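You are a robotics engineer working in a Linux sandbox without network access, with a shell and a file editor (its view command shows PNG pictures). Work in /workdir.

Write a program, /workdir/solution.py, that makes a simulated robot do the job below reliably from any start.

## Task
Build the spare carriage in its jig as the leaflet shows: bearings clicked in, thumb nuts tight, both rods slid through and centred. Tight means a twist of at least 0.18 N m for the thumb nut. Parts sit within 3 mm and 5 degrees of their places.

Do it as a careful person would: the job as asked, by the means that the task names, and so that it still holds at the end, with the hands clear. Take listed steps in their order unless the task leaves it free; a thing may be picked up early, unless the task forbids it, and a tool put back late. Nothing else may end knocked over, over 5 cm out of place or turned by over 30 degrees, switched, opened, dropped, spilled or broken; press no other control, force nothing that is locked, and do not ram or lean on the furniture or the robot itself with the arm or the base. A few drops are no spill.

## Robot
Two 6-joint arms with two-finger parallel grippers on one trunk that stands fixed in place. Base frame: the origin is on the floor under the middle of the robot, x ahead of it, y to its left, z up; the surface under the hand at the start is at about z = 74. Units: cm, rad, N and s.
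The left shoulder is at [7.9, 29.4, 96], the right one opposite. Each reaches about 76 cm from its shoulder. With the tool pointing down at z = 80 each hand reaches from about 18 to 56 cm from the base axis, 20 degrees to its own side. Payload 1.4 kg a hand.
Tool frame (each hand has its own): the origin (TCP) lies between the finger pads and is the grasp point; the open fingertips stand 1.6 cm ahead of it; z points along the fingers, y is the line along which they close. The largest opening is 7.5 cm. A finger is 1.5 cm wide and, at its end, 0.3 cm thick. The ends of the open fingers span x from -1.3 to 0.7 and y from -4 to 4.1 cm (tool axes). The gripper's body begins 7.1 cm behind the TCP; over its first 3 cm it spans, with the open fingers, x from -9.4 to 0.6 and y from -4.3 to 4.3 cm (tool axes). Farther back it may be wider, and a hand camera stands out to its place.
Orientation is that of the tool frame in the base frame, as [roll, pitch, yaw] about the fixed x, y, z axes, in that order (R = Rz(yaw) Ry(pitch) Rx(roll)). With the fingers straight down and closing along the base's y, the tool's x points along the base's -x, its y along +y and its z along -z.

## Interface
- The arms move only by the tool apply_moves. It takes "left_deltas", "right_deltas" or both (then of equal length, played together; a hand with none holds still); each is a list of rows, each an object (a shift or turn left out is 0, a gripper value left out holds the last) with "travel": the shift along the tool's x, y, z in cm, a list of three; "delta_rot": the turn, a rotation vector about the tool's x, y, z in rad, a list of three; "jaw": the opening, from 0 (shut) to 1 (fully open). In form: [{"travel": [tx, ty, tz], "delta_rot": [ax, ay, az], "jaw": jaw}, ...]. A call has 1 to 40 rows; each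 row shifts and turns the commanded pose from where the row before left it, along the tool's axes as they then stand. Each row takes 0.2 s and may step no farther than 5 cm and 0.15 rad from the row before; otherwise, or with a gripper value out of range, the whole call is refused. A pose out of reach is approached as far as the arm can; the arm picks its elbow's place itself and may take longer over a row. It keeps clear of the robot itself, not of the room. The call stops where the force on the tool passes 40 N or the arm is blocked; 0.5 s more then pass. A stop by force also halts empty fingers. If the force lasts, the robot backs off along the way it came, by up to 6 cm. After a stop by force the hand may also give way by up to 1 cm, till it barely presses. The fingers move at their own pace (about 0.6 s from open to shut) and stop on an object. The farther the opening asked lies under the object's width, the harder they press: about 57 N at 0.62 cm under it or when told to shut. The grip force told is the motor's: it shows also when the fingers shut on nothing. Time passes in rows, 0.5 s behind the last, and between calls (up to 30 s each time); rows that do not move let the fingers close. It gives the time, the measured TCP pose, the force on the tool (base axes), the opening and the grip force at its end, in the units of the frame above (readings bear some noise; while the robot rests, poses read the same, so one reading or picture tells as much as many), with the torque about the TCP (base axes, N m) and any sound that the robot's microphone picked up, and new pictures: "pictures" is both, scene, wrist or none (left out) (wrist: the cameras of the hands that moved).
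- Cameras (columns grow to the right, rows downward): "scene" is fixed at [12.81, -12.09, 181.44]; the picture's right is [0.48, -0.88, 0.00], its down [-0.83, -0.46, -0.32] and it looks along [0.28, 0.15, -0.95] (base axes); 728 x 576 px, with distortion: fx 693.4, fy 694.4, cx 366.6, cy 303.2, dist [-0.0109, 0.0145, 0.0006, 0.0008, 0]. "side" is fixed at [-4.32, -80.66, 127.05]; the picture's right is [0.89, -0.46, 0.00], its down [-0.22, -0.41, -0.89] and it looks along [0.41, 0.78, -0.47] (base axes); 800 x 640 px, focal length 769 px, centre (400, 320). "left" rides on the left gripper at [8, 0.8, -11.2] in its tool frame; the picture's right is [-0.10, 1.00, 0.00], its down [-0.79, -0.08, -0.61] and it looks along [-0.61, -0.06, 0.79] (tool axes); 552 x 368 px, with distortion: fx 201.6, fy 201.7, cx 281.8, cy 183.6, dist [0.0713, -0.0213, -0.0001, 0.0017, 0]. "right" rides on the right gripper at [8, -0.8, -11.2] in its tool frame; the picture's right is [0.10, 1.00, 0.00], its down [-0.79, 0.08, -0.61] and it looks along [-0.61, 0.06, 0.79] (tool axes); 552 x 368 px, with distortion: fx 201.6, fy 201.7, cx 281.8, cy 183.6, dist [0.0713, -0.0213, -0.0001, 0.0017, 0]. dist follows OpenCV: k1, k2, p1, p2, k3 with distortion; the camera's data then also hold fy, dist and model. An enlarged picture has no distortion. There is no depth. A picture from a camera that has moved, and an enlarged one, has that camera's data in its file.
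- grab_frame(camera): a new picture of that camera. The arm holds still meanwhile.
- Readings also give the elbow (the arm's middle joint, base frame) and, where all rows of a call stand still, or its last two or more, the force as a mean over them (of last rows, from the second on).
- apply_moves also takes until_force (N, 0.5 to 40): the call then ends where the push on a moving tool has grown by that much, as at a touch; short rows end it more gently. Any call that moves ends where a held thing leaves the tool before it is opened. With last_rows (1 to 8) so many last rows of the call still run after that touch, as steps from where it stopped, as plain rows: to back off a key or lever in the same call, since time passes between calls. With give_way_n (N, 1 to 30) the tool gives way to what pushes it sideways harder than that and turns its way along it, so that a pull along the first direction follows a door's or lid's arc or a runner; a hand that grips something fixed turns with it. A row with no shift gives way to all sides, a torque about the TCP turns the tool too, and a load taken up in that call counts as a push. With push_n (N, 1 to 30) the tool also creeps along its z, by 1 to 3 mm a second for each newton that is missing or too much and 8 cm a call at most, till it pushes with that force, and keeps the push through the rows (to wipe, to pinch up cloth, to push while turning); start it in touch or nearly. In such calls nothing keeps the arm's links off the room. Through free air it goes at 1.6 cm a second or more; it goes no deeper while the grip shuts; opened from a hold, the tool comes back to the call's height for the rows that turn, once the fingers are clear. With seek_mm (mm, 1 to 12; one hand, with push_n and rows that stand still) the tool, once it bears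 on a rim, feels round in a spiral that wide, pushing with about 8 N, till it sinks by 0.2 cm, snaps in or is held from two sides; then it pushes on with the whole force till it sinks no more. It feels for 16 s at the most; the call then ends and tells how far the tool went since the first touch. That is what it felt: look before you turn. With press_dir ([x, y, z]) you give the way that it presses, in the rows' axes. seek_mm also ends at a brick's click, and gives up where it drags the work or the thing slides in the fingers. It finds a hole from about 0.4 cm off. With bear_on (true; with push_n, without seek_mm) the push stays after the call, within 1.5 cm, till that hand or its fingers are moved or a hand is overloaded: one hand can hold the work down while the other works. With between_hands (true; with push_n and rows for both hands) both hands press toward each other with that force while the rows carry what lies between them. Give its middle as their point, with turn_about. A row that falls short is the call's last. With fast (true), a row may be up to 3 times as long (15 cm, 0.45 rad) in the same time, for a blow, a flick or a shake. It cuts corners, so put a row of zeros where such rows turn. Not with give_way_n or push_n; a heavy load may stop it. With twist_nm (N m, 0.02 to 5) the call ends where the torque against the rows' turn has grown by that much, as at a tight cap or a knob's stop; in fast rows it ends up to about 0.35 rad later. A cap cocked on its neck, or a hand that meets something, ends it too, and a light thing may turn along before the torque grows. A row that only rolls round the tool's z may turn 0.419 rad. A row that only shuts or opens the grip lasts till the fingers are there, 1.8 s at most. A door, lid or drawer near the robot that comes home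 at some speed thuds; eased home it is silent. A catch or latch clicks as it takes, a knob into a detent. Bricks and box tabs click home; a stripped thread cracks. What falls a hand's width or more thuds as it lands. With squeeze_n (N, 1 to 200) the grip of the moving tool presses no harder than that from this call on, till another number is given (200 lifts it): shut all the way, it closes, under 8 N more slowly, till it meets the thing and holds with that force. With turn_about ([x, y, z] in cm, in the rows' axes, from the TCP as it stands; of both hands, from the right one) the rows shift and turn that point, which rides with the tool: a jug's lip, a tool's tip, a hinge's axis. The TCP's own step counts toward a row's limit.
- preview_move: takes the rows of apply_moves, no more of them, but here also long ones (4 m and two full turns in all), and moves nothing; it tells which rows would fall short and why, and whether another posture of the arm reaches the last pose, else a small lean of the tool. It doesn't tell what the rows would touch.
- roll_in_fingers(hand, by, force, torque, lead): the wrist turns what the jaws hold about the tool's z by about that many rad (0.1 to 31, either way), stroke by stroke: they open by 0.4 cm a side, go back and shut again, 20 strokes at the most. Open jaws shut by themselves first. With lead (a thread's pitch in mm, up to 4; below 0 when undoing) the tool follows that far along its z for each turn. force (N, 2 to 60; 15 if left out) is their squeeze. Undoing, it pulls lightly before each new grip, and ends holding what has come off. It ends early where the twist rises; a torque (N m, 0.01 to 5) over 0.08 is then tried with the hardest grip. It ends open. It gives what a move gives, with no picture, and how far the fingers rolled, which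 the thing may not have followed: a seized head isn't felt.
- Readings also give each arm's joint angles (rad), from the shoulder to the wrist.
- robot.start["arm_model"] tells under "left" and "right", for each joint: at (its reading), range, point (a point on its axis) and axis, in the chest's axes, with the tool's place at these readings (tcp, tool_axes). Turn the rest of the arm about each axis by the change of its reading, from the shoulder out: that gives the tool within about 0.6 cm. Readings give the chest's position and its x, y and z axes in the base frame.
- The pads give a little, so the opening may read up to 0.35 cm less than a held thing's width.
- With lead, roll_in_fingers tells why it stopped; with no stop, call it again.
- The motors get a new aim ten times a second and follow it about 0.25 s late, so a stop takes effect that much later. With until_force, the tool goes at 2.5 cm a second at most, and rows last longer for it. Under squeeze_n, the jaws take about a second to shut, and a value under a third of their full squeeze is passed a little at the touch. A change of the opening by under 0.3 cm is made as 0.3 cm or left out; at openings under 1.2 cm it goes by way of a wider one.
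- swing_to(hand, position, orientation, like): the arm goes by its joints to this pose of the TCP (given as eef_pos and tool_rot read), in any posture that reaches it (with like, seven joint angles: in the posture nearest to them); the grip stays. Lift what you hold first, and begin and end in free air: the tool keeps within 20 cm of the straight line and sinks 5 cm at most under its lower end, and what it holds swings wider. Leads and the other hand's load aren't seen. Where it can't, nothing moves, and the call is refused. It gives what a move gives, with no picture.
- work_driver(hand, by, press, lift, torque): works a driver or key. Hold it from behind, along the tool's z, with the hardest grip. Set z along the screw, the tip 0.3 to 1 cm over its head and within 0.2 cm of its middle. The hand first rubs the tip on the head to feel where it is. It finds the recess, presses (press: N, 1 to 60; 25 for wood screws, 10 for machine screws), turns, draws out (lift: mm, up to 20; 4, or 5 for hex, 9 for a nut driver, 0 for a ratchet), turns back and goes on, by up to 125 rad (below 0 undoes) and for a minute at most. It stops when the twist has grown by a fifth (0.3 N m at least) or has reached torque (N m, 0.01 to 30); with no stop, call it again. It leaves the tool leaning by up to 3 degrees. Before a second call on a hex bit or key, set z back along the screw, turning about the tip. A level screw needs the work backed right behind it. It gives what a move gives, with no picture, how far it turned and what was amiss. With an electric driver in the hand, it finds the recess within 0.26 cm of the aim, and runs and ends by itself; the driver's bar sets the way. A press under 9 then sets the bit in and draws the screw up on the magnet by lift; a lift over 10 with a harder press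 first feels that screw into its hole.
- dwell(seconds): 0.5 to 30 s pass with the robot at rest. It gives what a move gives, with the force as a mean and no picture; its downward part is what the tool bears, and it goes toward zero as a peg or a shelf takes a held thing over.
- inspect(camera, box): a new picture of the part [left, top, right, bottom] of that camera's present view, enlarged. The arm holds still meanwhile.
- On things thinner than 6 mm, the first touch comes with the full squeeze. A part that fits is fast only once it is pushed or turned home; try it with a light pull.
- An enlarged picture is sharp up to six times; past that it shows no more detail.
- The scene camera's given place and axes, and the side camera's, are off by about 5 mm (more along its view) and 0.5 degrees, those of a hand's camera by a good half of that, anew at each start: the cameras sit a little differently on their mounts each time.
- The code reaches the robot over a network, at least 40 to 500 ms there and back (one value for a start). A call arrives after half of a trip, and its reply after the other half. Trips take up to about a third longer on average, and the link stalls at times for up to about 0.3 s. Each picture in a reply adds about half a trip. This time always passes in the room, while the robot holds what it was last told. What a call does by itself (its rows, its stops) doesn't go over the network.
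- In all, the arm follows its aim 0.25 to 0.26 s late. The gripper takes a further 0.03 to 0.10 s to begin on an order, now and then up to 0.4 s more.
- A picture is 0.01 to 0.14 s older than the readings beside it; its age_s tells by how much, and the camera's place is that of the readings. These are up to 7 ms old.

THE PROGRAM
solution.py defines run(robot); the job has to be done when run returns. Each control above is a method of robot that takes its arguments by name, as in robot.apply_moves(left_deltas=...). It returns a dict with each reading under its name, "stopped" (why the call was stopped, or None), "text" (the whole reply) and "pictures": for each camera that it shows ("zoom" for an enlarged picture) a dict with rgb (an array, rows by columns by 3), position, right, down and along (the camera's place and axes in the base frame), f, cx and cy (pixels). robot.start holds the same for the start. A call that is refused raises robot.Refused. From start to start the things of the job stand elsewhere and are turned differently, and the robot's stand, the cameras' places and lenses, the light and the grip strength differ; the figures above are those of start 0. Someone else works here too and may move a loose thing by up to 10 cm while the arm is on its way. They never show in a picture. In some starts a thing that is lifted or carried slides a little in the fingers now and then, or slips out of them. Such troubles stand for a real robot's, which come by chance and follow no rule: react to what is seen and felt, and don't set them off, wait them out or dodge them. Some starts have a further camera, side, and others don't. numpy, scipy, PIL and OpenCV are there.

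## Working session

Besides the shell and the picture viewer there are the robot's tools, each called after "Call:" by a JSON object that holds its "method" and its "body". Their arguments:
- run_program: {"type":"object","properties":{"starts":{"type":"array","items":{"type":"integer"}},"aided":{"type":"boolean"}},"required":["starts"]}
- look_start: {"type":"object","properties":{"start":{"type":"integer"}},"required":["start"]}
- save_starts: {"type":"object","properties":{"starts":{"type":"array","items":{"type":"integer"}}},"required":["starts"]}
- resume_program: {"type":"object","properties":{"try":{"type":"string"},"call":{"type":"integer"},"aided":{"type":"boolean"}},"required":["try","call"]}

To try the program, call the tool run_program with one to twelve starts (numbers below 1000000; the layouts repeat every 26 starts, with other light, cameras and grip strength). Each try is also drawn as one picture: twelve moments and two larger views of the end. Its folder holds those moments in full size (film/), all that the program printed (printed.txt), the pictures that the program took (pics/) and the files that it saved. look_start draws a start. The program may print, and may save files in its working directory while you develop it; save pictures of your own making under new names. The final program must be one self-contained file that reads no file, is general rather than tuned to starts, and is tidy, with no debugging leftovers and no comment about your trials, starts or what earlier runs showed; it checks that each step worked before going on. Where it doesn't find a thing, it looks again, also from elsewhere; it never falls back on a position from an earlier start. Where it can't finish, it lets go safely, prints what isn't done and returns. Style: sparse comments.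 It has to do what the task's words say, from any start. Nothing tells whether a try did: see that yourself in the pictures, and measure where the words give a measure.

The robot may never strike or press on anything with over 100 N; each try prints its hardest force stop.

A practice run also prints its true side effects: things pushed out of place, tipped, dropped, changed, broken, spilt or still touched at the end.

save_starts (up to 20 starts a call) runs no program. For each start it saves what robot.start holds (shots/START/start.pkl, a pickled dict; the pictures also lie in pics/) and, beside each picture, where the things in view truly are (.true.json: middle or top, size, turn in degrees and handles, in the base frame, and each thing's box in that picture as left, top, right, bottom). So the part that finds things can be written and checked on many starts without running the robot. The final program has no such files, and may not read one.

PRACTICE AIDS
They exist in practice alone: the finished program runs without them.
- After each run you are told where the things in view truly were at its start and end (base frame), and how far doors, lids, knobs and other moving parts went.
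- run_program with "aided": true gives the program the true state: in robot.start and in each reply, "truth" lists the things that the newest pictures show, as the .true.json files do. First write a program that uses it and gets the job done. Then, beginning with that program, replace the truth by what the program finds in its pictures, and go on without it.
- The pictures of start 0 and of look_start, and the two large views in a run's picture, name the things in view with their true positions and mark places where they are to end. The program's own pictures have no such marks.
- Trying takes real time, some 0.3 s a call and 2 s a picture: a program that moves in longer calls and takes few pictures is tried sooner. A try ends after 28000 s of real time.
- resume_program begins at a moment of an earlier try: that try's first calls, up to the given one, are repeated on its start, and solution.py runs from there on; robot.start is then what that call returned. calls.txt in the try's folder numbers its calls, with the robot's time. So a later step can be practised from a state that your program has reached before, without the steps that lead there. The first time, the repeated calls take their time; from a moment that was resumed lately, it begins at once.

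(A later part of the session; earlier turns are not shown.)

```bash
cd /workdir && cat src/d_arm.py
```

```text
# ---------------------------------------------------------------- one arm

GAINS = vec(80, 80, 80, 10, 10, 10)                       # N m per rad
DRAG = vec(0.005, 0.028, 0.018, 0.023, 0.017, 0.014)      # how far friction holds a joint back
SLACK = vec(3.0, 2.2, 0.4, 0.9, 3.3, 2.1) / 1000          # play between a motor and its link
GRAIN = vec(0.6, 0.8, 1.0, 1.2, 1.5, 3.0) / 1000          # smaller steps are not made
# What the motors' readings miss (joint offsets, sag under weight, the stand's place): mean and spread.
USUAL = np.r_[np.zeros(6), -0.008, -0.003, -0.016, 0, np.zeros(3)]
UNKNOWN = np.r_[0.03, 0.025, 0.025, 0.04, 0.04, 0.05, 0.005, 0.005, 0.006, 0.006, 2.0, 2.0, 0.7]
JOINTS = np.arange(6)


class Setback(Exception):
    """A step went wrong and has to be tried anew."""


class Stuck(Exception):
    """The job can't be carried on."""


def twist(a, b):
    """The shift and turn that take pose a to pose b."""
    return np.r_[b.p - a.p, rotvec(b.R @ a.R.T)]


class Arm:
    """Commands joint angles through the tool's rows, ahead of the joints by their friction."""

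    def __init__(self, robot, side):
        self.robot, self.side, self.sign = robot, side, 1 if side == "left" else -1
        points = robot.start["arm_model"][side]["point"]
        self.kin = Kinematics(side, vec(*points[0][:2], points[1][2]) + np.round(robot.start["chest position"], 1))
        self.q, self.play = np.delete(robot.start[side + "_joint angles"], 2), np.zeros(6)
        self.heard = ""
        self.read(robot.start)
        self.lens = robot.start["pictures"][side]
        first = Picture(self.lens)
        self.mount = self.eye = self.reading.inv() @ first.pose
        self.looks, self.tint = 1, table_tint(first, vec(-0.16, -0.2))
        self.errors, self.spread, self.trim = USUAL, np.diag(UNKNOWN ** 2), Pose()
        self.drag = np.array([DRAG, 0 * DRAG, -DRAG])
        self.jaw, self.held, self.hold, self.gripped = OPENING, None, Pose(), 0.0
        self.resume()

    def read(self, reply):
        self.reading = Pose(Rotation.from_euler("xyz", reply[self.side + "_tool_rot"]).as_matrix(),
                            reply[self.side + "_eef_pos"])
        self.follow(self.sharpen(np.delete(reply[self.side + "_joint angles"], 2), self.reading, 0.035, 0.0018))
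        self.width, self.stopped = reply[self.side + "_grip_width"], reply["stopped"]
        self.reply = reply
        self.heard += reply.get("heard") or ""

    def sharpen(self, q, pose, shift, turn):
        J, W = self.kin.jacobian(q), stiffness(shift, turn)
        return q + np.linalg.solve(J.T @ W @ J + np.eye(6) / 0.002 ** 2, J.T @ W @ twist(self.kin.forward(q), pose))

    def follow(self, q):
        self.q, self.play = q, np.clip(self.play + q - self.q, -SLACK, SLACK)

    def links(self):
        return self.q - self.play

    def resume(self):
        """Commands the arm to where it stands."""
        self.aim, here = self.q.copy(), self.kin.forward(self.q)
        self.read(self.robot.swing_to(hand=self.side, position=here.p.tolist(),
                                      orientation=Rotation.from_matrix(here.R).as_euler("xyz").tolist()))
        self.way, self.load = np.zeros(6, int), np.zeros(6)

    def bend(self, q, errors):
        pose, points, axes = self.kin.chain(q)
        masses = np.array([points[2], points[3], pose([-4.4, 0, -12])])
        levers = [(masses[min(j - 1, 2):] - points[j]).sum(0) for j in range(1, 5)]
        weight = [a[0] * r[1] - a[1] * r[0] for a, r in zip(axes[1:5], levers)]
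        return errors[:6] + np.r_[0, errors[6:10] * weight / vec(60, 40, 12, 5), 0]

    def model(self, q, errors):
        return self.kin.forward(q + self.bend(q, errors)).moved(errors[10:])

    def pose(self, q=None):
        return self.trim @ self.model(self.links() if q is None else q, self.errors)

    def solve(self, pose):
        """Link angles at which the tool has this pose, and the room left to the arm's limits."""
        bent, reach = self.kin.inverse((self.trim.inv() @ pose).moved(-self.errors[10:]))
        if reach < 0:
            return bent, reach
        q = bent - self.bend(bent, self.errors)
        straight = (UPPER + FORE) * (1 - math.cos(max(0.0, q[2] - ELBOW_SET) / 2))
        return q, min(reach, straight, 10 * float(np.min(np.minimum(q - LIMITS[:, 0], LIMITS[:, 1] - q))) - 0.3)

    def send(self, aims, **options):
        """Runs through these commanded joint angles, a row for each."""
        steps, last = [], self.aim
        for aim in aims:
            shift, turn = self.kin.forward(last).gap(self.kin.forward(aim))
            n = max(1, math.ceil(max(shift / 4.6, turn / 0.14)))
            steps += [last + (aim - last) * (i + 1) / n for i in range(n)]
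            last = aim
        for first in range(0, len(steps), 40):
            poses = [self.kin.forward(q) for q in [self.aim] + steps[first:first + 40]]
            rows = [{"travel": d.p.tolist(), "delta_rot": rotvec(d.R).tolist(), "jaw": self.jaw / OPENING}
                    for d in (a.inv() @ b for a, b in zip(poses, poses[1:]))]
            self.read(self.robot.apply_moves(**{self.side + "_deltas": rows}, **options))
            self.aim, stopped = steps[first + len(rows) - 1], self.stopped
            trace(self, len(rows))  #DBG
            if stopped:
                self.resume()
            if self.held and self.width < self.gripped - 0.45:
                raise Setback("the " + self.held.kind.name + " slipped out")
            if stopped:
                raise Setback(stopped)

    def glide(self, goals, force=None, free=True, rest=1, push=False, **options):
        """Moves the links through these angles, ending with this force (N) on what the tool touches."""
        at, fresh = self.links(), np.zeros(6, bool)
        aim = self.q + np.clip(self.aim - self.load - self.q, self.drag[2], self.drag[0])
        before, load = self.load, np.zeros(6)
        if force is not None:
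            load = self.kin.jacobian(goals[-1])[:3].T @ force / 100 / GAINS
        aims, start = [], self.q
        for i, goal in enumerate(goals):
            moves = np.abs(goal - at) > GRAIN
            self.way = np.where(moves, np.sign(goal - at), self.way).astype(int)
            at, fresh = np.where(moves, goal, at), fresh | moves
            aim = np.where(moves, goal + self.way * SLACK + self.drag[1 - self.way, JOINTS], aim)
            if push:
                load = self.kin.jacobian(goal)[:3].T @ force / 100 / GAINS
            aims.append(aim + before + (load - before) * min(1, (i + 1) / (2 if push else len(goals))))
            self.follow(np.where(moves & (np.abs(goal - goals[-1]) > 0.03), goal + self.way * SLACK, self.q))
        self.load = load
        self.send(aims + aims[-1:] * rest, **options)
        if free and force is None and not before.any():
            for j in np.flatnonzero(fresh):
                way = self.way[j]
                behind = self.aim[j] - self.q[j] + 0.002 * way * (abs(self.q[j] - start[j]) < GRAIN[j] / 2)
                behind = way * DRAG[j] + np.clip(behind - way * DRAG[j], -0.025, 0.025)
                self.drag[1 - way, j] += 0.75 * (behind - self.drag[1 - way, j])

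    def press(self, force, rows=4):
        """Presses with this force on what the tool touches, from the posture in which it stands."""
        load = self.kin.jacobian(self.links())[:3].T @ force / 100 / GAINS
        before, aim = self.aim, self.q + load + DRAG * np.clip(load / DRAG, -1, 1)
        self.load = aim - self.q
        self.send([before + (aim - before) * min(1, (i + 1) / rows) for i in range(rows + 1)])

    def easiest(self, direction, skew):
        """The direction, within an angle of this one, in which a push loads the wrist least."""
        J = self.kin.jacobian(self.links())[:3, 3:].T
        across = about(direction)[:, :2]
        lean = across @ np.linalg.lstsq(J @ across, -J @ direction, rcond=None)[0]
        return direction + unit(lean) * min(norm(lean), math.tan(skew))

    def sweep(self, a, b, step=3.5):
        """Joint angles from a to b, easing off toward the end."""
        shift, angle = self.kin.forward(a).gap(self.kin.forward(b))
        n = math.ceil(1.4 * max(shift / step, angle / 0.11, np.abs(b - a).max() / 0.15)) + 1
        return [a + (b - a) * s * s * (3 - 2 * s) for s in np.arange(1, n + 1) / n]

    def line(self, a, b, step=1.0):
        """Joint angles along the straight way between two poses."""
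        shift, angle = a.gap(b)
        n = max(1, math.ceil(1.3 * max(shift / step, angle / (0.06 * step))))
        return [self.solve(a.toward(b, math.sin(s * math.pi / 2)))[0] for s in np.arange(1, n + 1) / n]

    def move(self, pose, step=1.0, **options):
        self.glide(self.line(self.pose(), pose, step), **options)

    def miss(self, pose, point):
        """What a point of the tool still lacks of its place at this pose."""
        return pose(point) - self.pose()(point)

    def settle(self, pose, point, near=0.035, tries=4):
        """Brings a point of the tool to its place, moving as few joints as will do."""
        for _ in range(tries):
            here, J = self.pose(), self.kin.jacobian(self.links())
            J[:3] += np.cross(J[3:].T, here.R @ point).T
            weight = 1 / vec(0.02, 0.02, 0.04, 0.006, 0.006, 0.006)
            error = np.r_[self.miss(pose, point), rotvec(pose.R @ here.R.T)] * weight
            if norm(error[:3]) < near / 0.02 and norm(error[3:]) < 3:
                return
            J, choices = J * weight[:, None], []
            for used in itertools.product((False, True), repeat=6):
                step = np.linalg.lstsq(J * used, error, rcond=1e-6)[0]
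                step *= np.abs(step) > GRAIN
                noise = GRAIN * np.where(step * self.way < 0, 2.0, 0.6) * (step != 0)
                choices.append((norm(error - J @ step) ** 2 + norm(J * noise) ** 2, step))
            step = min(choices, key=lambda c: c[0])[1]
            if not step.any():
                return
            self.glide([self.links() + step])

    def open(self, width):
        self.held, self.jaw = None, min(width, OPENING)
        self.send([self.aim])

    def shut(self, force):
        self.jaw = 0.0
        self.send([self.aim] * 2, squeeze_n=force)

    def camera(self):
        return self.pose() @ self.eye

    def box(self, points, zoom):
        """The part of the camera's view that holds these points."""
        lens, local = self.lens, self.camera().inv()(points)
        n = local[:, :2] / np.maximum(local[:, 2:], 1)
        r = np.minimum(np.sum(n * n, 1, keepdims=True), 2.5)
        uv = lens["f"] * n * (1 + lens["dist"][0] * r + lens["dist"][1] * r * r) + [lens["cx"], lens["cy"]]
        size = vec(*lens["rgb"].shape[1::-1])
        lo, hi = np.clip(uv.min(0), 0, size), np.clip(uv.max(0), 0, size)
        half = size / 2 * np.clip(((hi - lo) / size).max(), 1 / zoom, 1)
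        middle = np.clip((lo + hi) / 2, half, size - half)
        return np.r_[middle - half, middle + half]

    def look(self, box):
        pic = Picture(self.robot.inspect(camera=self.side, box=np.round(box).astype(int).tolist())["pictures"]["zoom"])
        self.looks += 1
        self.mount = self.mount.toward(self.reading.inv() @ pic.pose, 1 / max(self.looks, 12))
        self.follow(self.sharpen(self.q, pic.pose @ self.mount.inv(), 0.008, 0.0004))
        pic.pose, pic.links, pic.tint = self.camera(), self.links(), self.tint
        pic.hand = finger_solids(self.width), self.eye.inv()
        keep(self, pic)  #DBG
        return pic

    def look_at(self, points, zoom=6.0):
        return self.look(self.box(points, zoom))

    def find_fingers(self):
        """Measures where the camera sits on the gripper."""
        solids, nominal = finger_solids(self.width), self.mount.inv()
        pic = self.look_at(self.pose()(np.vstack([s.corners for s in solids[:4]])))
        fit = Fit([pic], solids, slide(pic, solids, nominal, (), 25), stiffness(0.3, 0.003), prior=nominal)
        if fit.support > 0.7:
            self.eye = fit.pose.inv()
        return fit.support > 0.7

    def expect(self, place):
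        """A fixed thing's pose before the camera, its change with the arm's errors, and its spread."""
        seen = lambda errors: (self.model(self.links(), errors) @ self.eye).inv() @ place
        pose = seen(self.errors)
        H = np.array([twist(pose, seen(self.errors + d)) for d in 1e-4 * np.eye(len(UNKNOWN))]).T / 1e-4
        return pose, H, H @ self.spread @ H.T

    def learn(self, place, fit):
        """Corrects the arm's model by a fitted view of a thing whose place is known."""
        noise = np.linalg.inv(fit.information) + np.linalg.inv(stiffness(0.12, 0.003))
        before = self.errors
        for _ in range(2):
            pose, H, spread = self.expect(place)
            gain = self.spread @ H.T @ np.linalg.inv(spread + noise)
            self.errors = before + gain @ (twist(pose, fit.pose) + H @ (self.errors - before))
        self.spread = self.spread - gain @ H @ self.spread

    def anchor(self, place, seen):
        """Trims the model, for moves close by, so that a thing seen at this pose is at its place."""
        self.trim = place @ (self.camera() @ seen).inv() @ self.trim
```

```bash
cd /workdir && cat src/h_job.py
```

```text
# ---------------------------------------------------------------- the job

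# The leaflet's steps, in the carriage's axes.
STEPS = ([(BEARING, Pose(ALONG, clip)) for clip in CLIPS]
         + [(IDLER, Pose(p=[x, y, 1.0])) for x, y, _ in PINS]
         + [(SPACER, Pose(p=[x, y, 1.0])) for x, y, _ in STUDS]
         + [(COVER, Pose(p=[0, 0, 2.25]))]
         + [(NUT, Pose(p=[x, y, 3.15])) for x, y, _ in STUDS]
         + [(ROD, Pose(ALONG, [x, 0, 1.05])) for x in (4.2, -4.2)])
# How far from its seat a part first meets its guide, and how it is held (N).
ENTRY = {BEARING: 0.6, IDLER: 1.6, SPACER: 3.6, COVER: 1.6, NUT: 1.1, ROD: 14.8}
ROD_SHORT = 6.2      # a rod is let go so far before its seat, and taken anew farther back
SQUEEZE = {BEARING: 200, IDLER: 25, SPACER: 25, COVER: 40, NUT: 40, ROD: 200}


def stations(kind, seat):
    """The poses through which the hand has to take a part at its seat."""
    if kind is ROD:
        return [seat @ Pose(p=-back * UP) for back in (ROD_SHORT, 11, ENTRY[ROD] + 1.5)]
    if kind is NUT:
        return [seat.moved(ENTRY[NUT] * UP).turned(turn * UP) for turn in (0, -0.9)]
    return [seat.moved((0 if kind is BEARING else 0.3) * UP)]


class Job(Bench):
    def placing(self, arm, room, kind, hold, width, place):
        """The best of the poses in which a thing held so can be brought to its place."""
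        choices, back = [], hold.inv()
        for seat in seatings(kind, place):
            if (seat.R @ back.R)[2, 2] < -0.5:
                eases = []
                for station in stations(kind, seat):
                    eases.append(room.ease(arm, station @ back, (width + 0.65, width), 0.04 if kind is BEARING else CLEAR))
                    if eases[-1] is None:
                        break
                else:
                    choices.append((min(eases), seat))
        return best(choices)

    def free_spots(self, room, place):
        """Bare places on the table, handy for the arm that is nearest to the place."""
        base = min((arm.kin.base for arm in self.arms), key=lambda b: norm(b - place.p))
        points = grid(TABLE + 0.8, 1.5, (24, -40, 62, 46)).reshape(-1, 3)
        flat = spatial.cKDTree(room.points[room.points[:, 2] < TABLE + 8, :2])
        free = np.minimum(flat.query(points[:, :2])[0], inset(self.table, points) - 2) * (room.slabs.distance(points - 0.5 * UP) > 0)
        merit = 0.4 * np.minimum(free, 5) - 0.05 * np.abs(np.linalg.norm((points - base)[:, :2], axis=1) - 46)
        merit -= 0.02 * np.abs(points[:, 1] - 0.3 * base[1])
        spots = []
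        for i in np.argsort(-merit):
            if free[i] > 2.6 and len(spots) < 12 and all(norm(points[i] - p) > 5 for _, p in spots):
                spots.append((merit[i], points[i]))
        return spots

    def staging(self, arm, room, kind, hold, width, spots):
        """The best way to set a small part down so that it comes to rest as it is needed."""
        attitudes = []
        for yaw, tilt in itertools.product(np.arange(24) * 15 * RAD, TILTS):
            R = tool_axes(yaw, tilt)
            axis = R @ hold.R[:, 2]
            if kind is BEARING:
                lean, skew = math.asin(min(1, abs(axis[2]))), math.acos(min(1, abs(unit(axis * (1, 1, 0)) @ self.jig.R[:, 1])))
            else:
                lean, skew = math.acos(np.clip(axis[2] if kind is NUT else abs(axis[2]), -1, 1)), 0.0
            fingers = min(R[2] @ (vec(x, 0, 1.49) - hold.p) for x in (FRONT, -0.65))
            drop = max(0.03, 0.15 - fingers - kind.extent(axis))
            if lean < (22 if kind is SPACER else 32) * RAD and skew < 40 * RAD and drop < 0.6:
                attitudes.append((3 * lean + skew + 2 * drop, R, kind.extent(axis) + drop))
        found = None
        for cost, R, height in sorted(attitudes, key=lambda a: a[0]):
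            for merit, spot in spots:
                if found and 1.6 + merit - cost < found[0]:
                    break
                tool = Pose(R, vec(*spot[:2], TABLE + height) - R @ hold.p)
                ease = room.ease(arm, tool, (width + 1.0,))
                if ease is not None and (not found or ease + merit - cost > found[0]):
                    found = ease + merit - cost, tool
        return found

    def choose(self, thing, place, arms, near=None):
        """The best grip: one that serves for the place as well, else one to set the thing down with."""
        room, options = self.room(thing), {}
        for grip in grips(thing):
            for arm in arms:
                ease = room.ease(arm, grip.tool, (grip.span + 0.7, grip.width))
                if ease is not None:
                    merit = ease - grip.cost - (0.8 * near.gap(grip.tool)[1] if near else 0)
                    options[arm, grip.key] = best([(merit, arm, grip), options.get((arm, grip.key), (None,))])
        options = sorted(options.values(), key=lambda o: -o[0])
        spots = self.free_spots(room, place)
        for direct in (True, False) if thing.kind in WANTED else (True,):
            found = None
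            for merit, arm, grip in options:
                if found and merit + (1.3 if direct else 2.8) < found[0]:
                    break
                then = (self.placing(arm, room, thing.kind, grip.hold, grip.width, place) if direct else
                        self.staging(arm, room, thing.kind, grip.hold, grip.width, spots))
                if then and (not found or merit + then[0] > found[0]):
                    found = merit + then[0], arm, grip, direct
            if found:
                return found
        return None

    def opening(self, arm, thing, grip):
        room = self.room(thing)
        return next((grip.span + more for more in (1.8, 1.4, 1.0) if room.clearance(arm, grip.tool, grip.span + more) > 0.25),
                    grip.span + 0.7)

    def pick(self, thing, place):
        """Takes the thing up; gives the arm that holds it, or None after a look that changed the plan."""
        plan = self.choose(thing, place, self.arms)
        if not plan:
            raise Stuck("the " + thing.kind.name + " can't be reached")
        _, arm, grip, direct = plan
        for _ in range(3):
            note('plan', thing.kind.name, thing.pose.p, arm.side, 'direct', direct, 'merit', float(plan[0]), 'z', grip.tool.R[:, 2], 'y', grip.tool.R[:, 1], grip.key)  #DBG
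            hover = next((grip.tool.moved(h * UP) for h in (6, 5) if arm.solve(grip.tool.moved(h * UP))[1] > 0.05), grip.tool.moved(4 * UP))
            self.travel(arm, hover, grip.span + 1.8)
            thing = self.find_again(arm, thing)
            plan = thing and self.choose(thing, place, [arm], grip.tool)
            if not plan:
                return None
            before, (_, arm, grip, direct) = grip, plan
            shift, turn = before.tool.gap(grip.tool)
            if shift < 2.5 and turn < 0.4:
                break
        arm.jaw = self.opening(arm, thing, grip)
        arm.move(grip.tool.moved(3.2 * UP), 1.5)
        arm.move(grip.tool.moved(2.2 * UP))
        before = thing.pose
        if not self.measure(arm, thing):
            self.rise(arm, 4)
            return None
        tool = grip.tool.moved(thing.pose.p - before.p)
        long = 1 if thing.kind is COVER else 2
        if abs(before.R[2, long]) < 0.9:
            tool = tool.turned(swing(before.R[:, long], thing.pose.R[:, long])[2] * UP, thing.pose.p)
        arm.move(tool.moved(1.6 * UP))
        arm.settle(tool.moved(1.5 * UP), TIP, 0.12, 3)
        arm.move(tool, 0.5, free=False)
        arm.settle(tool, TIP, 0.15, 2)
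        note('at grip', arm.miss(tool, grip.hold.p))  #DBG
        arm.shut(SQUEEZE[thing.kind])
        note('shut', float(arm.width), 'of', float(grip.width))  #DBG
        if not -0.6 < arm.width - grip.width < 0.15:
            arm.open(grip.span + 1.0)
            self.rise(arm, 5)
            return None
        arm.held, arm.gripped = thing, arm.width
        arm.hold = Pose(grip.hold.R, arm.pose().inv()(thing.pose.p) * (1, 0, 1))
        self.rise(arm, 4.5, 1.0)
        self.measure_held(arm)
        return arm

    def find_again(self, arm, thing):
        """Looks for the thing at its place and then around it; it may have been moved."""
        if thing.kind not in WANTED:
            self.look_around(arm, thing.pose.p, 7)
            return thing if self.measure(arm, thing) else None
        for radius in (5, 13):
            found = [t for t in self.look_around(arm, thing.pose.p, radius) if t.kind is thing.kind]
            near = min(found, key=lambda t: norm(t.pose.p - thing.pose.p), default=None)
            if near and (radius > 5 or norm(near.pose.p - thing.pose.p) < 2.5):
                return near
        if thing in self.things:
            self.things.remove(thing)
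        return None

    def let_go(self, arm, more=0.7):
        thing = arm.held
        thing.pose = arm.pose() @ arm.hold
        arm.open(arm.width + more + 0.2)
        return thing

    def set_down(self, arm, place):
        thing, room = arm.held, self.room(arm.held)
        found = self.staging(arm, room, thing.kind, arm.hold, arm.width, self.free_spots(room, place))
        if not found:
            raise Stuck("there is no place to set the " + thing.kind.name + " down")
        tool = found[1]
        note('stage', tool.p, (tool @ arm.hold).R[:, 2])  #DBG
        self.travel(arm, tool.moved(4 * UP))
        arm.move(tool.moved(0.8 * UP))
        self.touch(arm, tool, 0.5)
        self.let_go(arm, 1.0)
        self.rise(arm, 5)
        axis = thing.pose.R[:, 2]
        axis = unit(axis * (1, 1, 0)) if thing.kind is BEARING else UP
        thing.pose = Pose(about(axis), vec(*thing.pose.p[:2], TABLE + thing.kind.extent(axis)))

    def touch(self, arm, tool, beyond):
        """Lowers the tool to a pose, and on by up to so far till it is held up."""
        for depth in np.arange(0, beyond + 0.01, 0.25):
            arm.move(tool.moved(-depth * UP), 0.4, free=False)
            short = -arm.miss(tool.moved(-depth * UP), arm.hold.p)[2]
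            note('touch', float(depth), float(short))  #DBG
            if short > 0.15:
                return

    def fetch(self, kind, place):
        """Ends with a part of this kind in a hand that can bring it to the place."""
        for _ in range(10):
            lacking = {**WANTED, COVER: 1, ROD: 2}[kind] - sum(t.kind is kind and t.mounted for t in self.things)
            things = sorted(self.loose(kind), key=lambda t: -t.merit)[:lacking]
            if not things:
                self.search(kind)
                continue
            arm = self.pick(min(things, key=lambda t: norm(t.pose.p - place.p)), place)
            if arm:
                found = self.placing(arm, self.room(arm.held), kind, arm.hold, arm.width + 0.1, place)
                if found:
                    return arm, found[1]
                self.set_down(arm, place)
        raise Stuck("no " + kind.name + " could be fetched")

    def search(self, kind):
        for views in (VIEWS, MORE_VIEWS):
            self.list_parts(self.scan(self.left, views) + self.scan(self.right, views))
            if self.loose(kind):
                return
        raise Stuck("no " + kind.name + " was found")

    def aligned(self, arm, seat):
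        """The tool's pose with the held thing at its seat, turned no more than that needs."""
        held = arm.pose() @ arm.hold
        if arm.held.kind is not COVER:
            axis = held.R[:, 2]
            seat = Pose(rot(swing(axis, seat.R[:, 2] * np.sign(axis @ seat.R[:, 2]))) @ held.R, seat.p)
        return seat @ arm.hold.inv()

    def register(self, arm, seat, near):
        """Measures the held thing and the carriage from where the hand stands; near: the points that matter."""
        close, wide = arm.look_at(near), arm.look_at(self.jig(footprint(0 * UP, 7.5)))
        if arm.held.kind is ROD:
            self.measure_held(arm, [close, arm.look_at((arm.pose() @ arm.hold)(ROD.points))])
        else:
            self.measure_held(arm, [close])
        pose = arm.camera().inv() @ self.jig
        fit = Fit([wide, close], self.assembly(), pose, stiffness(0.25, 0.006), self.occluders(arm, close) + [(STAND, pose)],
                  reaches=(9, 5, 2.5))
        note('register', fit.support, fit.count, (arm.camera() @ fit.pose)(self.jig.inv()(seat.p)) - seat.p, twist(self.jig, arm.camera() @ fit.pose)[3:] * 57); snap('reg', fit, [wide, close])  #DBG
        if fit.support > 0.55:
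            arm.anchor(self.jig, fit.pose)
        return fit.support > 0.55

    def line_up(self, arm, seat):
        """Brings the held thing just above its guide; gives the tool's pose with the thing seated."""
        kind = arm.held.kind
        entry = ENTRY[kind]
        self.travel(arm, seat.moved((3.5 + max(entry, 1.6)) * UP) @ arm.hold.inv())
        self.sight(arm)
        tool = self.aligned(arm, seat)
        arm.move(tool.moved((entry + 0.9) * UP), 1.0)
        for _ in range(3):
            held = arm.pose() @ arm.hold
            self.register(arm, seat, np.vstack([held(kind.points * 1.15), footprint(seat.p + (entry - 1) * UP, 1.2, 0.6)]))
            tool = self.aligned(arm, seat)
            miss = arm.miss(tool.moved((entry + 0.9) * UP), arm.hold.p)
            note('line up', miss)  #DBG
            arm.move(tool.moved((entry + 0.5) * UP), 0.5)
            if norm(miss[:2]) < 0.35:
                return tool
        return tool

    def foot(self, arm):
        """The held thing's lowest middle point, in the tool's axes."""
        kind = arm.held.kind
        return arm.hold.p - arm.pose().R[2] * (kind.radius if kind is BEARING else kind.half)

    def height(self, arm, tool):
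        return -arm.miss(tool, self.foot(arm))[2]

    def lay_in(self, arm, seat):
        tool = self.line_up(arm, seat)
        arm.settle(tool.moved(0.9 * UP), arm.hold.p, 0.1, 3)
        arm.move(tool.moved(0.05 * UP), 0.3, free=False)
        note('on clip', arm.miss(tool, arm.hold.p))  #DBG

    def click(self, thing, arm):
        """Presses a bearing home with the shut fingertips, till it snaps."""
        room, seat, point = self.room(thing), thing.pose, vec(0.3, 0, 2.27)
        choices = []
        for other, yaw, tilt in itertools.product(self.arms, (0, -15, 15, -30, 30), TILTS[TILTS > 0]):
            R = self.jig.R @ tool_axes(yaw * RAD, tilt)
            tool = Pose(R, seat.p - R @ point)
            ease = room.ease(other, tool, (0.0,))
            if ease is not None:
                far = norm(seat.p - other.kin.base)
                choices.append((ease - 0.5 * tilt - 0.01 * abs(yaw) - 0.5 * (other is not arm) - 0.2 * max(0, far - 54), other, tool))
        _, other, tool = best(choices)
        note('click', other.side, math.degrees(math.acos(-tool.R[2, 2])), float(norm(seat.p - other.kin.base)))  #DBG
        self.travel(other, tool.moved(3.5 * UP), 0.0)
        self.sight(other)
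        other.move(tool.moved(0.8 * UP))
        other.settle(tool.moved(0.7 * UP), point, 0.1, 3)
        other.move(tool.moved(0.1 * UP), 0.3, free=False)
        other.heard = ""
        try:
            for force in (6, 14, 16, 18, 20, 22, 24, 26, 28):
                other.press(force * other.easiest(-UP, 12 * RAD), 3)
                note('press', force, other.heard, other.miss(tool, point), other.reply[other.side + '_ft_force'], np.round(other.aim - other.q, 3).tolist())  #DBG
                if "snap" in other.heard:
                    break
        except Setback:
            pass
        other.press(0 * UP, 3)
        self.rise(other, 4)
        return "snap" in other.heard

    def slip_on(self, arm, seat):
        """Lowers a bored thing over its pin or studs; where it stands on their tips, tries a little aside."""
        tool, entry = self.line_up(arm, seat), ENTRY[arm.held.kind]
        foot, depth = self.foot(arm), min(0.8, entry - 0.3)
        out = unit(arm.camera().R[:, 2] * (1, 1, 0))
        for ahead, aside in ((0, 0), (0, 0), (0.13, 0), (-0.13, 0), (0, 0.12), (0, -0.12), (0.26, 0), (-0.26, 0)):
            aim = tool.moved(ahead * out + aside * cross(UP, out))
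            arm.settle(aim.moved((entry + 0.3) * UP), foot, 0.05)
            note('lined', arm.miss(aim.moved((entry + 0.3) * UP), foot))  #DBG
            arm.move(aim.moved((entry - depth) * UP), 0.25, free=False)
            note('entering', (ahead, aside), arm.miss(aim.moved((entry - depth) * UP), foot))  #DBG
            if self.height(arm, tool) < entry - 0.45:
                arm.move(Pose(arm.pose().R, vec(*arm.pose().p[:2], tool.p[2] + 0.2)), 0.5, free=False)
                note('down', arm.miss(tool, foot))  #DBG
                return True
            self.register(arm, seat, (arm.pose() @ arm.hold)(arm.held.kind.points * 1.3))  #DBG
            note('  stands', arm.miss(self.aligned(arm, seat).moved(entry * UP), self.foot(arm)))  #DBG
            arm.move(aim.moved((entry + 0.9) * UP), 0.5, free=False)
            arm.move(aim.moved((entry + 0.4) * UP), 0.5)
        return False

    def seated(self, arm, thing, seat):
        """Looks whether a thing that was let go sits at its seat."""
        pic = arm.look_at(seat(thing.kind.points * 1.3))
        pose = pic.pose.inv() @ seat
        others = [pic.hand, (self.assembly(), pic.pose.inv() @ self.jig)]
        scale = pic.f / pose.p[2]
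        fit = Fit([pic], thing.kind.solids, pose, stiffness(vec(0.1, 0.1, 0.3), 0.05, pic.pose.R.T), others,
                  reaches=(0.25 * scale, 0.1 * scale, 3, 2.5))
        note('seated', fit.support, fit.count, twist(seat, pic.pose @ fit.pose) * [1, 1, 1, 57, 57, 57]); snap('seated', fit, [pic])  #DBG
        return True

    def turning(self, room, arm, centres):
        """The tilt and the range of headings that give the longest clockwise stroke on a nut."""
        out = centres[0] - arm.kin.base
        headings, choices = math.atan2(out[1], out[0]) + np.arange(100, -101, -10) * RAD, []
        for tilt in np.arange(0, 46, 5) * RAD:
            free = [all(room.ease(arm, nut_grip(c, heading, tilt), (3.6,), 0.25) is not None
                        and arm.solve(nut_grip(c, heading, tilt))[1] > 0.4 for c in centres) for heading in headings]
            runs, n = ndimage.label(free)
            for k in range(n):
                span = headings[runs == k + 1]
                choices.append((span[0] - span[-1] - 1.5 * tilt, arm, tilt, span[0], span[-1]))
        return best(choices)

    def turn(self, arm, centre, angle, **options):
        """Turns the gripped nut about its stud, bearing down on it all the while."""
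        start, n = arm.pose(), math.ceil(abs(angle) / 0.1) + 2
        goals = [arm.solve(start.turned(angle * s * s * (3 - 2 * s) * UP, centre))[0] for s in np.arange(1, n + 1) / n]
        try:
            arm.glide(goals, -3.0 * UP, push=True, **options)
        except Setback:
            pass
        done = twist(start, arm.pose())
        note('turn', float(angle), 'did', done[3:], 'at', arm.pose()(start.inv()(centre)) - centre, np.round(arm.aim - arm.q - arm.load, 3).tolist(), arm.reply[arm.side + '_moment'], float(arm.width))  #DBG

    def nut_height(self, arm, nut):
        pic = arm.look_at(footprint(nut.pose.p - 0.3 * UP, 2.2, 1.3))
        pose, scale = pic.pose.inv() @ nut.pose, pic.f / norm(nut.pose.p - pic.pose.p)
        fit = Fit([pic], NUT.solids, pose, stiffness(vec(0.1, 0.1, 0.3), 0.03, pic.pose.R.T), [pic.hand],
                  reaches=(0.25 * scale, 0.1 * scale, 3, 2.5))
        seen = pic.pose @ fit.pose
        note('nut', fit.support, fit.count, self.jig.inv()(seen.p), seen.R[:, 2]); snap('nut', fit, [pic])  #DBG
        return seen

    def screw_on(self, arm, seat):
        tool, entry = self.line_up(arm, seat), ENTRY[NUT]
        foot = self.foot(arm)
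        arm.settle(tool.moved((entry + 0.3) * UP), foot, 0.05)
        arm.move(tool.moved((entry - 0.3) * UP), 0.25, free=False)
        note('on stud', arm.miss(tool.moved(entry * UP), foot))  #DBG
        self.register(arm, seat, (arm.pose() @ arm.hold)(NUT.points * 1.3))  #DBG
        note('  stands', arm.miss(self.aligned(arm, seat).moved(entry * UP), self.foot(arm)))  #DBG
        self.turn(arm, seat.p, -0.9)
        self.register(arm, seat, (arm.pose() @ arm.hold)(NUT.points * 1.3))  #DBG
        note('  stands', arm.miss(self.aligned(arm, seat).moved(entry * UP), self.foot(arm)))  #DBG
        arm.press(0 * UP, 2)
        nut = self.let_go(arm, 0.8)
        nut.pose = Pose(seat.R, vec(*seat.p[:2], nut.pose.p[2]))
        self.rise(arm, 3)
        checkpoint(self, 'nut on', arm=arm.side, seat=seat, nut=nut)  #DBG
        self.run_down(arm, nut, seat)
        return nut

    def run_down(self, arm, nut, seat, strokes=6):
        room = self.room(nut, *[t for t in self.things if t.kind is CARRIAGE])
        plans = [self.turning(room, a, [seat.p, nut.pose.p]) for a in self.arms]
        _, arm, tilt, first, last = best([(p[0] + 0.4 * (p[1] is arm), *p[1:]) for p in plans if p])
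        note('strokes', arm.side, math.degrees(tilt), math.degrees(first), math.degrees(last))  #DBG
        self.travel(arm, nut_grip(nut.pose.p, first, tilt).moved(4 * UP), 3.8)
        self.sight(arm)
        arm.move(nut_grip(nut.pose.p, first, tilt).moved(1.5 * UP))
        for _ in range(strokes):
            seen = self.nut_height(arm, nut)
            nut.pose = Pose(seat.R, vec(*seat.p[:2], seen.p[2]))
            tool = nut_grip(nut.pose.p, first, tilt)
            arm.settle(tool, TIP, 0.15, 2) if arm.pose().gap(tool)[0] < 0.6 else arm.move(tool, 0.5)
            note('regrip', arm.miss(tool, TIP))  #DBG
            arm.shut(25)
            self.turn(arm, nut.pose.p, last - first, twist_nm=0.3)
            arm.press(0 * UP, 2)
            arm.open(3.8)
            arm.glide([arm.solve(nut_grip(nut.pose.p, last + (first - last) * s * s * (3 - 2 * s), tilt))[0]
                       for s in np.linspace(0, 1, math.ceil((first - last) / 0.1) + 2)])
        self.nut_height(arm, nut)

    def thread(self, arm, seat):
        """Slides the held rod through the first bearing and into the second."""
        axis = seat.R[:, 2]
        mouth, at = seat.p - 4.8 * axis, lambda depth: self.aligned(arm, seat).moved((depth - ENTRY[ROD]) * axis)
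        self.travel(arm, seat.moved(-(ENTRY[ROD] + 3) * axis + 5 * UP) @ arm.hold.inv())
        self.sight(arm)
        arm.move(at(-3), 1.0)
        arm.move(at(-1.2), 0.6)
        for _ in range(2):
            self.register(arm, seat, footprint(mouth - 0.5 * axis, 1.6))
            tip = arm.hold([0, 0, 10])
            note('line up', arm.miss(at(-1.2), tip), twist(arm.pose(), at(-1.2))[3:] * 57)  #DBG
            arm.settle(at(-0.7), tip, 0.05)
        side = cross(axis, UP)
        for up, aside in ((0, 0), (0, 0), (0.12, 0), (-0.12, 0), (0, 0.12), (0, -0.12), (0.24, 0), (-0.24, 0)):
            shift = up * UP + aside * side
            arm.settle(at(-0.5).moved(shift), tip, 0.05)
            note('lined', arm.miss(at(-0.5).moved(shift), tip))  #DBG
            arm.move(at(1.3).moved(shift), 0.3, free=False)
            note('entering', (up, aside), arm.miss(at(1.3), tip))  #DBG
            arm.look_at(footprint(mouth, 1.6))  #DBG
            if arm.miss(at(1.3), tip) @ axis < 0.6:
                break
            arm.move(at(-1.2), 0.5, free=False)
            arm.move(at(-0.6), 0.5)
        else:
            return False
        for depth in (4, 6.5, ENTRY[ROD] - ROD_SHORT):
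            arm.move(at(depth), 0.5, free=False)
            note('sliding', depth, arm.miss(at(depth), tip), np.round(arm.aim - arm.q, 3).tolist())  #DBG
        return True

    def mount(self, kind, place):
        arm, seat = self.fetch(kind, place)
        checkpoint(self, 'held', arm=arm.side, seat=seat)  #DBG
        self.fit_in(arm, seat)

    def fit_in(self, arm, seat):
        thing, kind = arm.held, arm.held.kind
        if kind is NUT:
            self.screw_on(arm, seat)
        else:
            {BEARING: self.lay_in, ROD: self.thread}.get(kind, self.slip_on)(arm, seat)
            self.let_go(arm)
        self.rise(arm, 4, 1.0)
        self.seated(arm, thing, seat if kind is not ROD else thing.pose)
        thing.pose, thing.mounted = seat if kind is not ROD else thing.pose, True
        if kind is BEARING:
            self.click(thing, arm)

    def build(self):
        if not self.jig:
            self.survey()
        for kind, pose in STEPS:
            place = self.jig @ pose
            if not any(t.mounted and t.kind is kind and norm(t.pose.p - place.p) < (7 if kind is ROD else 1) for t in self.things):
                checkpoint(self, kind.name)  #DBG
                self.mount(kind, place)
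        checkpoint(self, 'end')  #DBG
```

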